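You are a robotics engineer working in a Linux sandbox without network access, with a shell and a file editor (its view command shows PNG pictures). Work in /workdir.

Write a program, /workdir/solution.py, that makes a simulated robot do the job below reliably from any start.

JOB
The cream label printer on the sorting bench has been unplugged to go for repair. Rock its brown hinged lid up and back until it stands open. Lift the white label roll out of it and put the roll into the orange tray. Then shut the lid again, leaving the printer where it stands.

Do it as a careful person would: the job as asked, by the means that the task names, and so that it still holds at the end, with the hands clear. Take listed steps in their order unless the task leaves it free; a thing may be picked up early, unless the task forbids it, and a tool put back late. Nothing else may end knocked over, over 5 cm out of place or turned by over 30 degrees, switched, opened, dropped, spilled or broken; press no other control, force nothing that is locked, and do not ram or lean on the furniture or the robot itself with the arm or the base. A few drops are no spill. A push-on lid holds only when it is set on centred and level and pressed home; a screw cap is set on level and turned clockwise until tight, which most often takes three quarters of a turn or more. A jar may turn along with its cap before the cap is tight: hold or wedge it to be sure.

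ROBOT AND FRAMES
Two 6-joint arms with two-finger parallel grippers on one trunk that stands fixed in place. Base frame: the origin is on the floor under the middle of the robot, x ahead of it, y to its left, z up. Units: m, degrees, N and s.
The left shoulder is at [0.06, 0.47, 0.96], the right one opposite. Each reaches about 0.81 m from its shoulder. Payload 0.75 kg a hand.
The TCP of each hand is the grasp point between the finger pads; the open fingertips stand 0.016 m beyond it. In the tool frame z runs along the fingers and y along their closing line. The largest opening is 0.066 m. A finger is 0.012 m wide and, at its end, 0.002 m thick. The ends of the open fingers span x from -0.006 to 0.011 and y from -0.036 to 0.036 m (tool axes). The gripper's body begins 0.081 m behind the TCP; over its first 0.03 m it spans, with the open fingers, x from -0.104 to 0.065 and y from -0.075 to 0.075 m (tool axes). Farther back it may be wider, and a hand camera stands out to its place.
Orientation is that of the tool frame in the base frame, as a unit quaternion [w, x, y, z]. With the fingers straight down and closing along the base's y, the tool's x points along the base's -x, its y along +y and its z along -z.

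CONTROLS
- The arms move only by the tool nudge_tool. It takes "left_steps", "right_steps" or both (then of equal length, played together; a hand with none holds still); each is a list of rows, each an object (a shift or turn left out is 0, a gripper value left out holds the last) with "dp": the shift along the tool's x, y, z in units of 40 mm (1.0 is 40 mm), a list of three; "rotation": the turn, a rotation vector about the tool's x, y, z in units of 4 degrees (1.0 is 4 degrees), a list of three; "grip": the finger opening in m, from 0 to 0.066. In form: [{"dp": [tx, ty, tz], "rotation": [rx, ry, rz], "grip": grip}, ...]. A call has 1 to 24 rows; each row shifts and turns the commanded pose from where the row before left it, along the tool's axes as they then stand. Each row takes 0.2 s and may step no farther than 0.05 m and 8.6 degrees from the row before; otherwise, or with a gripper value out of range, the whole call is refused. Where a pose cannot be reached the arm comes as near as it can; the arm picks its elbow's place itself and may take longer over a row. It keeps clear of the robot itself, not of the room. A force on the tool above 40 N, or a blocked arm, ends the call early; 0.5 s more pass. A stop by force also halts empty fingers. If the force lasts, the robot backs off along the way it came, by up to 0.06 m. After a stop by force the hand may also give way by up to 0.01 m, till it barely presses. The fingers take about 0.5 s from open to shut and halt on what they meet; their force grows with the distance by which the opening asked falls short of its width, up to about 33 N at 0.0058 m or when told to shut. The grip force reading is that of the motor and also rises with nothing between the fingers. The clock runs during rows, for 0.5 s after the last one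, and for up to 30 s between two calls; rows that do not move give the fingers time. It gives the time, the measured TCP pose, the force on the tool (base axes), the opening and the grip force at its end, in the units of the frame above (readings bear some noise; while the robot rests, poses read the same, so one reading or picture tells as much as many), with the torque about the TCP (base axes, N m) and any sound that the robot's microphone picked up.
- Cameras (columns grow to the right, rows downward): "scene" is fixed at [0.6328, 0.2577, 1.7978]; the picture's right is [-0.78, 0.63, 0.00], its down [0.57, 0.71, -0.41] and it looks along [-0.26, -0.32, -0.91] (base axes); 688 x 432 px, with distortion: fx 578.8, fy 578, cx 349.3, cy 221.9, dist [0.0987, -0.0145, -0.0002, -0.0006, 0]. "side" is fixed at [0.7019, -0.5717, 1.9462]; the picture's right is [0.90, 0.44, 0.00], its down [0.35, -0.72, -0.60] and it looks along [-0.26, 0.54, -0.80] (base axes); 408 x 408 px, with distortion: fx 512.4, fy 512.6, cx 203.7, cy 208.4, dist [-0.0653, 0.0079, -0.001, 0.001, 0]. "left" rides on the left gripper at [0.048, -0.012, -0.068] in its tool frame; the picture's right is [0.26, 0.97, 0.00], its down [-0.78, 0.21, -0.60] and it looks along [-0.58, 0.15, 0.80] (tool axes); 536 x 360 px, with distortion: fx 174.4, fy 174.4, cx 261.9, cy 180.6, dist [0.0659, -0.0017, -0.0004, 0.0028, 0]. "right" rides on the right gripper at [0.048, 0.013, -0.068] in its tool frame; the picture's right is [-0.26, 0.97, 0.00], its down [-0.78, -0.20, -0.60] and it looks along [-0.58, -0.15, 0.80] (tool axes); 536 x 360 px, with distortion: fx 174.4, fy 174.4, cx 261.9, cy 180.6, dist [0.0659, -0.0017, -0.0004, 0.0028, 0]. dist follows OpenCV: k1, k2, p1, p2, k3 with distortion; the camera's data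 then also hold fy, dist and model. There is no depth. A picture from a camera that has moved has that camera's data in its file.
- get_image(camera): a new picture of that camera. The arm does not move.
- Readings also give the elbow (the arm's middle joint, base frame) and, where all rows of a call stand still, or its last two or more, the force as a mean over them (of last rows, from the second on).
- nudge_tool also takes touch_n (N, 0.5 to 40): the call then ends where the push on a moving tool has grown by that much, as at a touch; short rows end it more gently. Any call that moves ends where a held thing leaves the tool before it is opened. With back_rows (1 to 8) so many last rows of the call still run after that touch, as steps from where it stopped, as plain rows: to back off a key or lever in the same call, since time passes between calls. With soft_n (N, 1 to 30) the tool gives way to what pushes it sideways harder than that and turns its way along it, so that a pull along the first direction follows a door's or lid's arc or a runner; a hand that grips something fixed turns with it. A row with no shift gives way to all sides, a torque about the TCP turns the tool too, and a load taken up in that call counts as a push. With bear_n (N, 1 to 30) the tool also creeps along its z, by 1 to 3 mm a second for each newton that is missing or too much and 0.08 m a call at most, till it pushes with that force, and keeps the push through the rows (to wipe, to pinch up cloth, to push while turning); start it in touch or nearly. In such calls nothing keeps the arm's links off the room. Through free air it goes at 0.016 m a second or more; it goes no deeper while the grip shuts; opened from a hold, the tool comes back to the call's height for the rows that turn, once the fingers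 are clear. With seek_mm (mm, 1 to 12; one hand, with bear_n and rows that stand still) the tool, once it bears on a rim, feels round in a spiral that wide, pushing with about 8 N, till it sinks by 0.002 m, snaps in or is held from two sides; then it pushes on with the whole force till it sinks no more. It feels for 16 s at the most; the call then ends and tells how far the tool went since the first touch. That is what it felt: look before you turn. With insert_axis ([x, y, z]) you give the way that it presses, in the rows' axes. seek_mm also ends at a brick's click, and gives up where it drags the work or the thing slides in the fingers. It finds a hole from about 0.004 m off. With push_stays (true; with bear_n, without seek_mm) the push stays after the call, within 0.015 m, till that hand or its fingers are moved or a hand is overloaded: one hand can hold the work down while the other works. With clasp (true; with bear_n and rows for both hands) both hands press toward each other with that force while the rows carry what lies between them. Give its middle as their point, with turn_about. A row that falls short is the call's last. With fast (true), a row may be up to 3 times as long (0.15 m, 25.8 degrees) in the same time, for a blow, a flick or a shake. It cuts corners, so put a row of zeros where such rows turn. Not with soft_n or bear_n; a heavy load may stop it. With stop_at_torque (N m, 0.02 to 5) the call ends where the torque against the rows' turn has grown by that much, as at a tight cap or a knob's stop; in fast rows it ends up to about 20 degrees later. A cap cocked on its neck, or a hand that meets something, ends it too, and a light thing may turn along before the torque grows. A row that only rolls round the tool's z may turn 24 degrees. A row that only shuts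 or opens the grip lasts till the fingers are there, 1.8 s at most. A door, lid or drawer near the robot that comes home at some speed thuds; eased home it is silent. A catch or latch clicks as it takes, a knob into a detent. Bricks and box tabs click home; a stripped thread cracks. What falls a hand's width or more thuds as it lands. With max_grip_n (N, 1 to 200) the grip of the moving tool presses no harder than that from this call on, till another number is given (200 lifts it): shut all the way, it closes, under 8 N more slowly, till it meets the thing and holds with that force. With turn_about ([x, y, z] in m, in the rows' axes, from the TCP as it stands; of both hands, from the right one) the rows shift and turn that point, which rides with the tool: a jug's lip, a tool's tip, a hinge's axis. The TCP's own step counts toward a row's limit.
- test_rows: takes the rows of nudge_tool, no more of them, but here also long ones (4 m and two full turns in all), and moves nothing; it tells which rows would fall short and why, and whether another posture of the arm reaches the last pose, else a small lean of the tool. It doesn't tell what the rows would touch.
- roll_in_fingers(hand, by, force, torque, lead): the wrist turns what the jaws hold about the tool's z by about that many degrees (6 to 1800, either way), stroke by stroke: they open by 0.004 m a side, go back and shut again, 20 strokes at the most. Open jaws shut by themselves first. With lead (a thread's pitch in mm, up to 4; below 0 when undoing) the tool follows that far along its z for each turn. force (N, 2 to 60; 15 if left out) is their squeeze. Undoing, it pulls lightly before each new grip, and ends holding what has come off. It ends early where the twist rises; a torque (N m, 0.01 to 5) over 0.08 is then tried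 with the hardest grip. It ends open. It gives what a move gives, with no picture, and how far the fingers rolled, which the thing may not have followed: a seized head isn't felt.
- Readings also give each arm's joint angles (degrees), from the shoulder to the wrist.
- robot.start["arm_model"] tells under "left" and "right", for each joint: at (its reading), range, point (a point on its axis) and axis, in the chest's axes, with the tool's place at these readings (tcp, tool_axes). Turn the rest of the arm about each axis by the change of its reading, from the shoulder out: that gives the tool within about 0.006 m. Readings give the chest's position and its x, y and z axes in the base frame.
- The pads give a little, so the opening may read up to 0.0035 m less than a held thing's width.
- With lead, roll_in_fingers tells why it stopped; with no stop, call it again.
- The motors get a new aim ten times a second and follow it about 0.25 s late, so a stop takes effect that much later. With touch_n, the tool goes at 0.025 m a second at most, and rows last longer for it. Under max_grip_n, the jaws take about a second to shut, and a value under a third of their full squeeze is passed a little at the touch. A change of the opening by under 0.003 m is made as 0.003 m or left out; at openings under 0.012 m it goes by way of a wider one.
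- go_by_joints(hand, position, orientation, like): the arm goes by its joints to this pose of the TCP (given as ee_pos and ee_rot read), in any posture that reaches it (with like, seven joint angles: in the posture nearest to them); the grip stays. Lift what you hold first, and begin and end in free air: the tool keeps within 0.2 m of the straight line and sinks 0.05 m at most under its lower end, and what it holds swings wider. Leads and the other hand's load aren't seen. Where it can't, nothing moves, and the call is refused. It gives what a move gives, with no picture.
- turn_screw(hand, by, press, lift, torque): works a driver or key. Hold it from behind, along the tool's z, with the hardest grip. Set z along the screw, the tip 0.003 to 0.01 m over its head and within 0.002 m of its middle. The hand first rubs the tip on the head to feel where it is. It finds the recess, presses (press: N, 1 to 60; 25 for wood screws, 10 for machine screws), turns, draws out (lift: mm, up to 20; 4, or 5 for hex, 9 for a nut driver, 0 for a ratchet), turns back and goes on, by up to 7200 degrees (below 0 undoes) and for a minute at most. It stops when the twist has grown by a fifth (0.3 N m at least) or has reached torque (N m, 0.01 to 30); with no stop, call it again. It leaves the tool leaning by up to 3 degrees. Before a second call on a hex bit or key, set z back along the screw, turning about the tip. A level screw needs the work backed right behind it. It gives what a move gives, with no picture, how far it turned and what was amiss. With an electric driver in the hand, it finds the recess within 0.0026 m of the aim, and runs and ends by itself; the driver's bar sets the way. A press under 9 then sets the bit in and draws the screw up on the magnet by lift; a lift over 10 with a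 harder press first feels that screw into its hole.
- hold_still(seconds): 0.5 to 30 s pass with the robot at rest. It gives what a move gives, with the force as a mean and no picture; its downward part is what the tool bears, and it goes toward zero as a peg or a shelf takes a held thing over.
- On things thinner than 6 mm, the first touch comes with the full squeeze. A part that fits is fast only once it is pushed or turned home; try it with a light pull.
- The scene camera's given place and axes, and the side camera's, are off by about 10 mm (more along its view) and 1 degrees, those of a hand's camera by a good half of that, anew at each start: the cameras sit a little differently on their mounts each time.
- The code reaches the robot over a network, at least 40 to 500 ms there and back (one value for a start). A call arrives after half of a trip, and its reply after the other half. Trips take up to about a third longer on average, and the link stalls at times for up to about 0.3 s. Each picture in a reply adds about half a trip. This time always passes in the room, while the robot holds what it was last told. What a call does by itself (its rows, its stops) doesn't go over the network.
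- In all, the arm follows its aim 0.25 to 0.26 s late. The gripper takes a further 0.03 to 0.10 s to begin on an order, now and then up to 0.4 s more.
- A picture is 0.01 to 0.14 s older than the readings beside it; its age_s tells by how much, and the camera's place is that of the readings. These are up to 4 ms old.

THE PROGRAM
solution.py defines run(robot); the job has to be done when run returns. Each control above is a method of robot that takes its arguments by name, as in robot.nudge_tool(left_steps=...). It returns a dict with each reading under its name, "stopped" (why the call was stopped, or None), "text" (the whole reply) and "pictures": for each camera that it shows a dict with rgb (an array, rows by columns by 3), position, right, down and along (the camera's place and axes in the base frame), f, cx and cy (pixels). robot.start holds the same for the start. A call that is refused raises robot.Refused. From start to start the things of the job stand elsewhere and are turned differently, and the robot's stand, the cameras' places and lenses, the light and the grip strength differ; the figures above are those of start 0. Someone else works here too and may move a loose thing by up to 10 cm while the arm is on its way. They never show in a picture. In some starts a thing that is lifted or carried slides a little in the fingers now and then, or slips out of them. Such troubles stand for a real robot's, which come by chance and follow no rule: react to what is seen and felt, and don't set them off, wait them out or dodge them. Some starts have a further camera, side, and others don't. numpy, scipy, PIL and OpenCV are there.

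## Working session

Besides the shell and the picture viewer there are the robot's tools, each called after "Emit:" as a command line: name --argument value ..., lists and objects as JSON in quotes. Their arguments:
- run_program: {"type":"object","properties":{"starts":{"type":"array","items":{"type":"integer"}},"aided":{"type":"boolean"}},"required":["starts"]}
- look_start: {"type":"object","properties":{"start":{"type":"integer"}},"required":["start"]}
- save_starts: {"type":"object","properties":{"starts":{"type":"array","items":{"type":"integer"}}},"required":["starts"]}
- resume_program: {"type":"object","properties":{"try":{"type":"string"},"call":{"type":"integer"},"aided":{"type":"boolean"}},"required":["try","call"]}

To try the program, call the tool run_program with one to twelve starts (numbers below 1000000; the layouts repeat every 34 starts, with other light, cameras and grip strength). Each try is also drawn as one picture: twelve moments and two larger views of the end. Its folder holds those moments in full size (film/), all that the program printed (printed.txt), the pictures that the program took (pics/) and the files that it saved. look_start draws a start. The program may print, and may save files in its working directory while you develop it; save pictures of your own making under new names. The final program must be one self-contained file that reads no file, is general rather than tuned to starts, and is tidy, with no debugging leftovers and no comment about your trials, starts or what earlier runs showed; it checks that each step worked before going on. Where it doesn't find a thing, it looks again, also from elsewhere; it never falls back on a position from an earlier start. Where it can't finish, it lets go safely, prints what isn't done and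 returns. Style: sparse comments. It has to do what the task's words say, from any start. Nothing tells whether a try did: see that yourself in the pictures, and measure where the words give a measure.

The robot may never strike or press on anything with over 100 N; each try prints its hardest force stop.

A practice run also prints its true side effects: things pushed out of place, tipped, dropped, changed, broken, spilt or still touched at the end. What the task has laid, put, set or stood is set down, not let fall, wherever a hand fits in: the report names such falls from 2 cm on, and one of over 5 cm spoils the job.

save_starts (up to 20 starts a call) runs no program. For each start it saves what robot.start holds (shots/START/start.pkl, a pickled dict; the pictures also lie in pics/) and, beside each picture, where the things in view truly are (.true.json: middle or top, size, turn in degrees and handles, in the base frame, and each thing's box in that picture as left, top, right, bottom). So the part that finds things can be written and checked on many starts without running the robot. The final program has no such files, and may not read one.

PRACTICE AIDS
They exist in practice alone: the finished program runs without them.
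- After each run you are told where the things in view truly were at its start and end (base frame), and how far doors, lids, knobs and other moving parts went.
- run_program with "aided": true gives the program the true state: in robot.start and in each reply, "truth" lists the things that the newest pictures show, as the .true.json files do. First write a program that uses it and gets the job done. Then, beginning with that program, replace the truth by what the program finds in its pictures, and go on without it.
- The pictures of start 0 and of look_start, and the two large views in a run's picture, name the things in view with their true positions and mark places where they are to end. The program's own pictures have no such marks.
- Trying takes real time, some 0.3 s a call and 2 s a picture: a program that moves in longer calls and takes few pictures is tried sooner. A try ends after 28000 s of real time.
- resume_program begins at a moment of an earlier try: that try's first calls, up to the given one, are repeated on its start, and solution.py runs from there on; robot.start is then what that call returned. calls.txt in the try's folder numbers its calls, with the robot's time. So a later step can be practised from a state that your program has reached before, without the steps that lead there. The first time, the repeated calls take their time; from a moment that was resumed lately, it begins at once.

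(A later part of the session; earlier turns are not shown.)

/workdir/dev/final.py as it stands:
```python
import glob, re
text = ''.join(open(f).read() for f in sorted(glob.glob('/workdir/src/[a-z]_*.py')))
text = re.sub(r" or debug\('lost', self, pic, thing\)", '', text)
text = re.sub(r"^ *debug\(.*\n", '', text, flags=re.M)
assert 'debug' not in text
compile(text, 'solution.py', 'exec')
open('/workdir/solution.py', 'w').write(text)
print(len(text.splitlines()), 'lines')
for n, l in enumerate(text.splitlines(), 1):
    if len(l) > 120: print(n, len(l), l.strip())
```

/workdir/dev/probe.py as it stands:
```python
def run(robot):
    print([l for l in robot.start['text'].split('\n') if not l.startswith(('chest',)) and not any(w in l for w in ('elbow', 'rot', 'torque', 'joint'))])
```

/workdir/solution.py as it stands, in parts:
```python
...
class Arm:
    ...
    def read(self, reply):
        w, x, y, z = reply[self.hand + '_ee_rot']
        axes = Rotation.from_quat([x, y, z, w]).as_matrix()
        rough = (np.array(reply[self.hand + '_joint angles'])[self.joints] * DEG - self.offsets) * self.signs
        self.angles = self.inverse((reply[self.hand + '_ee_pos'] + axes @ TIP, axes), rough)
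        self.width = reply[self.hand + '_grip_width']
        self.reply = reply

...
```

```bash
cd /workdir && python - <<'EOF'
import glob, os
dirs = sorted(glob.glob('runs/025_*')+glob.glob('runs/027_*')+glob.glob('runs/028_*')+glob.glob('runs/043_*'))
print(len(dirs), 'tries; printed bytes', sum(os.path.getsize(d+'/printed.txt') for d in dirs))
print('same program', all(open(d+'/solution.py').read()==open('solution.py').read() for d in dirs))
for d in dirs:
    rows=[l.split() for l in open(d+'/calls.txt')]
    t=[0]+[float(r[1]) for r in rows]
    if len(rows)>82:
        print(d, len(rows), ' '.join(f"{r[0]}{r[3][0] if r[3][:2]!='go' else 'J'}:{t[i+1]-t[i]:.1f}" for i,r in enumerate(rows) if r[3]!='get_image' and 32<i<66))
from PIL import Image
a=Image.open('runs/043_start611113/film.png').crop((0,0,1280,600)); b=Image.open('runs/027_start2013/film.png').crop((0,0,1280,600))
c=Image.new('RGB',(1280,1200)); c.paste(a,(0,0)); c.paste(b,(0,600)); c.save('pics/two_films_b.png')
EOF
```

```text
46 tries; printed bytes 0
same program True
runs/025_start2003 91 35n:2.2 38n:3.9 39n:0.9 40n:2.0 41J:1.4 44n:3.7 46n:1.8 48n:1.7 50n:2.5 52n:2.2 55n:2.7 56n:5.4 57n:2.0 59n:2.4 60n:1.4 61n:0.8 62n:1.8 63n:2.5 64J:1.0
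runs/025_start2005 98 35n:2.0 38n:4.8 39n:1.0 40n:1.9 41n:1.6 42J:1.4 45n:3.7 47n:1.7 49n:1.8 51n:2.6 53n:2.1 56n:4.6 57n:1.0 58n:0.8 59n:5.4 60n:1.0 62n:1.1 64n:2.3 65n:1.6 66n:0.8
runs/025_start2006 84 34n:2.4 36n:2.3 39n:2.1 40n:1.0 41n:5.4 42n:2.0 44n:2.5 45n:1.6 46n:2.0 47n:2.4 48n:0.8 49n:2.2 50n:2.6 51J:1.4 54J:2.2 56n:2.3 57J:3.1 58J:1.2 60n:2.0 62n:1.9 64n:4.2 66n:4.1
runs/025_start2008 102 34n:2.4 36n:2.7 39n:3.5 40n:1.0 41n:5.5 42n:3.2 43n:2.2 44n:1.9 45n:0.8 46n:1.4 47n:2.4 48J:1.1 50J:2.7 51J:1.9 52n:1.5 54n:1.5 56n:1.3 58n:2.0 60n:1.7 63n:3.8 64n:5.5 65n:1.2
runs/027_start2013 101 34n:2.4 36n:2.3 39n:3.4 40n:5.5 41n:3.5 42n:2.0 43n:1.4 44n:0.9 45n:1.4 46n:2.4 47J:1.1 49J:2.8 50J:2.0 51n:1.4 53n:1.7 55n:1.3 57n:2.1 59n:1.7 62n:4.4 63n:5.6 64n:1.1 66n:2.2
runs/028_start2024 99 35n:2.5 38n:5.7 39n:1.3 40n:2.2 41n:3.1 42J:1.5 45n:4.0 47n:2.2 49n:2.3 51n:2.6 53n:2.5 56n:5.7 57n:1.2 58n:5.7 59n:2.3 61n:1.5 63n:2.5 64n:2.0 65n:1.0 66n:2.2
runs/028_start2030 92 35n:2.4 38n:2.6 39n:1.6 40n:2.0 41n:1.6 42J:1.3 45n:3.7 47n:1.9 49n:1.7 51n:2.7 53n:2.2 56n:2.7 57n:5.5 58n:2.0 60n:2.2 61n:1.2 62n:0.8 63n:1.2 64n:2.4 65J:1.1
runs/043_start611113 93 35n:2.0 38n:3.5 39n:2.0 40n:2.4 41J:1.3 44n:3.7 46n:1.9 48n:1.7 50n:2.3 52n:2.1 55n:2.8 56n:5.4 57n:2.0 59n:2.2 60n:1.4 61n:0.8 62n:1.6 63n:2.4 64J:1.0
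```

View /workdir/pics/two_films_b.png

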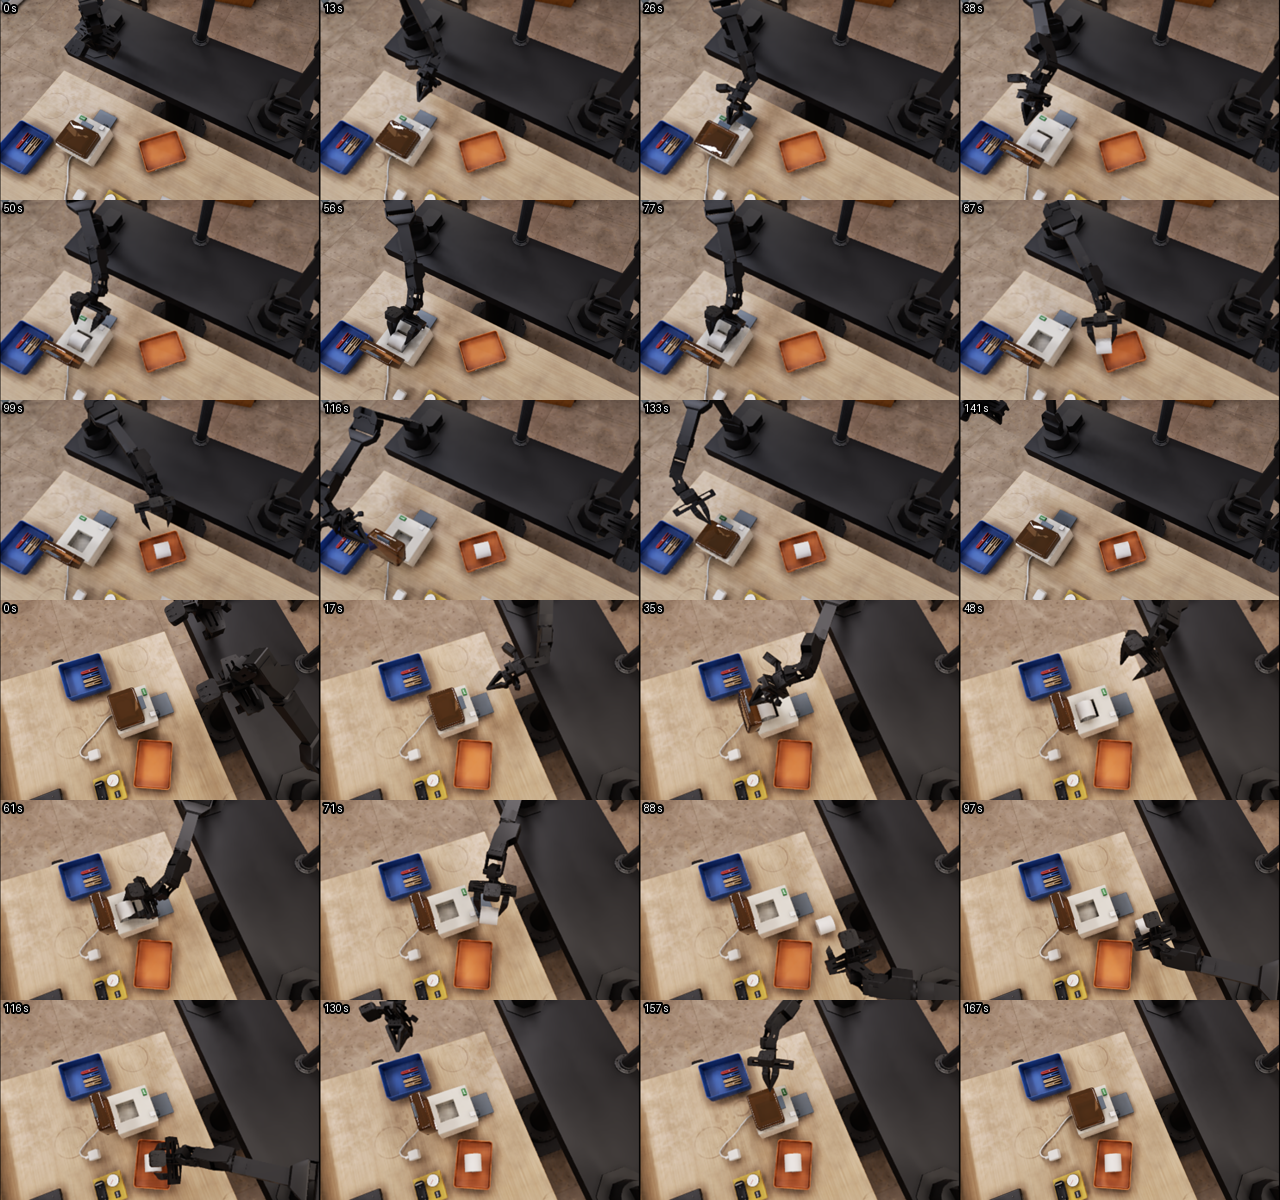

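```bash
cd /workdir && cp dev/probe.py solution.py
```

```text
(no output)
```

Emit:
resume_program --try "043_start611113" --call 38

```text
start 611113: the program ran to its end; ended at 60 s after 0 calls; force stops 0; side effects: label roll was let fall 3 cm into its place; picture: runs/044_start611113/film.png
truly, at the start (base frame, m): printer lid middle [0.562, -0.18, 0.981], turned to -0.0 degrees (shut 0.0, open 95.0); lost property tray middle [0.435, 0.109, 0.875], turned 136.0 degrees; print button middle [0.484, -0.225, 0.954], slid to -0.0 (shut 0.0, open 0.004); printer switch middle [0.483, -0.135, 0.954], turned to -0.0 degrees (shut 0.0, open 18.0); label dial middle [0.462, -0.147, 0.901], turned to 0.0 degrees (shut 0.0, open 180.0); label printer middle [0.508, -0.18, 0.905], turned -90.0 degrees
truly, at the end (base frame, m): printer lid middle [0.649, -0.18, 1.007], turned to 95.0 degrees (shut 0.0, open 95.0); label roll middle [0.568, -0.182, 0.95], turned -90.0 degrees; lost property tray middle [0.435, 0.109, 0.875], turned 136.0 degrees; print button middle [0.484, -0.225, 0.954], slid to -0.0 (shut 0.0, open 0.004); printer switch middle [0.484, -0.135, 0.954], turned to -0.0 degrees (shut 0.0, open 18.0); label printer middle [0.508, -0.18, 0.905], turned -90.0 degrees; label dial middle [0.462, -0.147, 0.901], turned to 0.0 degrees (shut 0.0, open 180.0); label printer cord middle [0.703, -0.157, 0.867]; label printer plug middle [0.726, -0.08, 0.881], turned 87.0 degrees; peg jaw middle [0.664, -0.356, 0.869], turned to -0.0 degrees (shut 0.0, open 14.0); clothes peg middle [0.66, -0.364, 0.869], turned -180.0 degrees; peg jaw middle [0.664, -0.376, 0.869], turned to -0.0 degrees (shut 0.0, open 14.0); clothes peg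 middle [0.66, -0.384, 0.869], turned -180.0 degrees; peg tub middle [0.68, -0.39, 0.885], turned -90.0 degrees; peg jaw middle [0.664, -0.396, 0.869], turned to -0.0 degrees (shut 0.0, open 14.0); clothes peg middle [0.66, -0.404, 0.869], turned -180.0 degrees
truly, parts that move: printer lid turns from 0 (shut) to 95 (open) degrees: -0 at the start, -0 to 95 on the way, 95 at the end; print button slides from 0 (shut) to 4 (open) mm: -0 at the start, -0 to -0 on the way, -0 at the end; printer switch turns from 0 (shut) to 18 (open) degrees: -0 at the start, -0 to -0 on the way, -0 at the end; label dial turns from 0 (shut) to 180 (open) degrees: 0 at the start, 0 to 0 on the way, 0 at the end; peg jaw turns from 0 (shut) to 14 (open) degrees: -0 at the start, -0 to -0 on the way, -0 at the end; peg jaw turns from 0 (shut) to 14 (open) degrees: -0 at the start, -0 to -0 on the way, -0 at the end; peg jaw turns from 0 (shut) to 14 (open) degrees: -0 at the start, -0 to -0 on the way, -0 at the end; peg jaw turns from 0 (shut) to 14 (open) degrees: -0 at the start, -0 to -0 on the way, -0 at the end
['clock: 60.2', 'left_ee_pos: [0.3001, 0.47, 1.171]', 'left_wrist_force: [0.0, 0.1, 0.2]', 'left_grip_width: 0.066', 'left_grasp_force: 0.1', 'right_ee_pos: [0.5627, -0.1844, 1.0165]', 'right_wrist_force: [0.5, 0.7, 1.2]', 'right_grip_width: 0.0', 'right_grasp_force: 22.3', 'stopped in row 6 (right hand): the held thing left the tool; the commanded pose is now the measured one']
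```

```bash
cd /workdir && python dev/final.py && cmp solution.py runs/043_start987654/solution.py && echo "final file identical to the one tried" && rm -f solution_r025.txt && python -m py_compile solution.py && rm -rf __pycache__ && tail -4 solution.py
```

```text
1603 lines
final file identical to the one tried


def run(robot):
    Job(robot).run()
```

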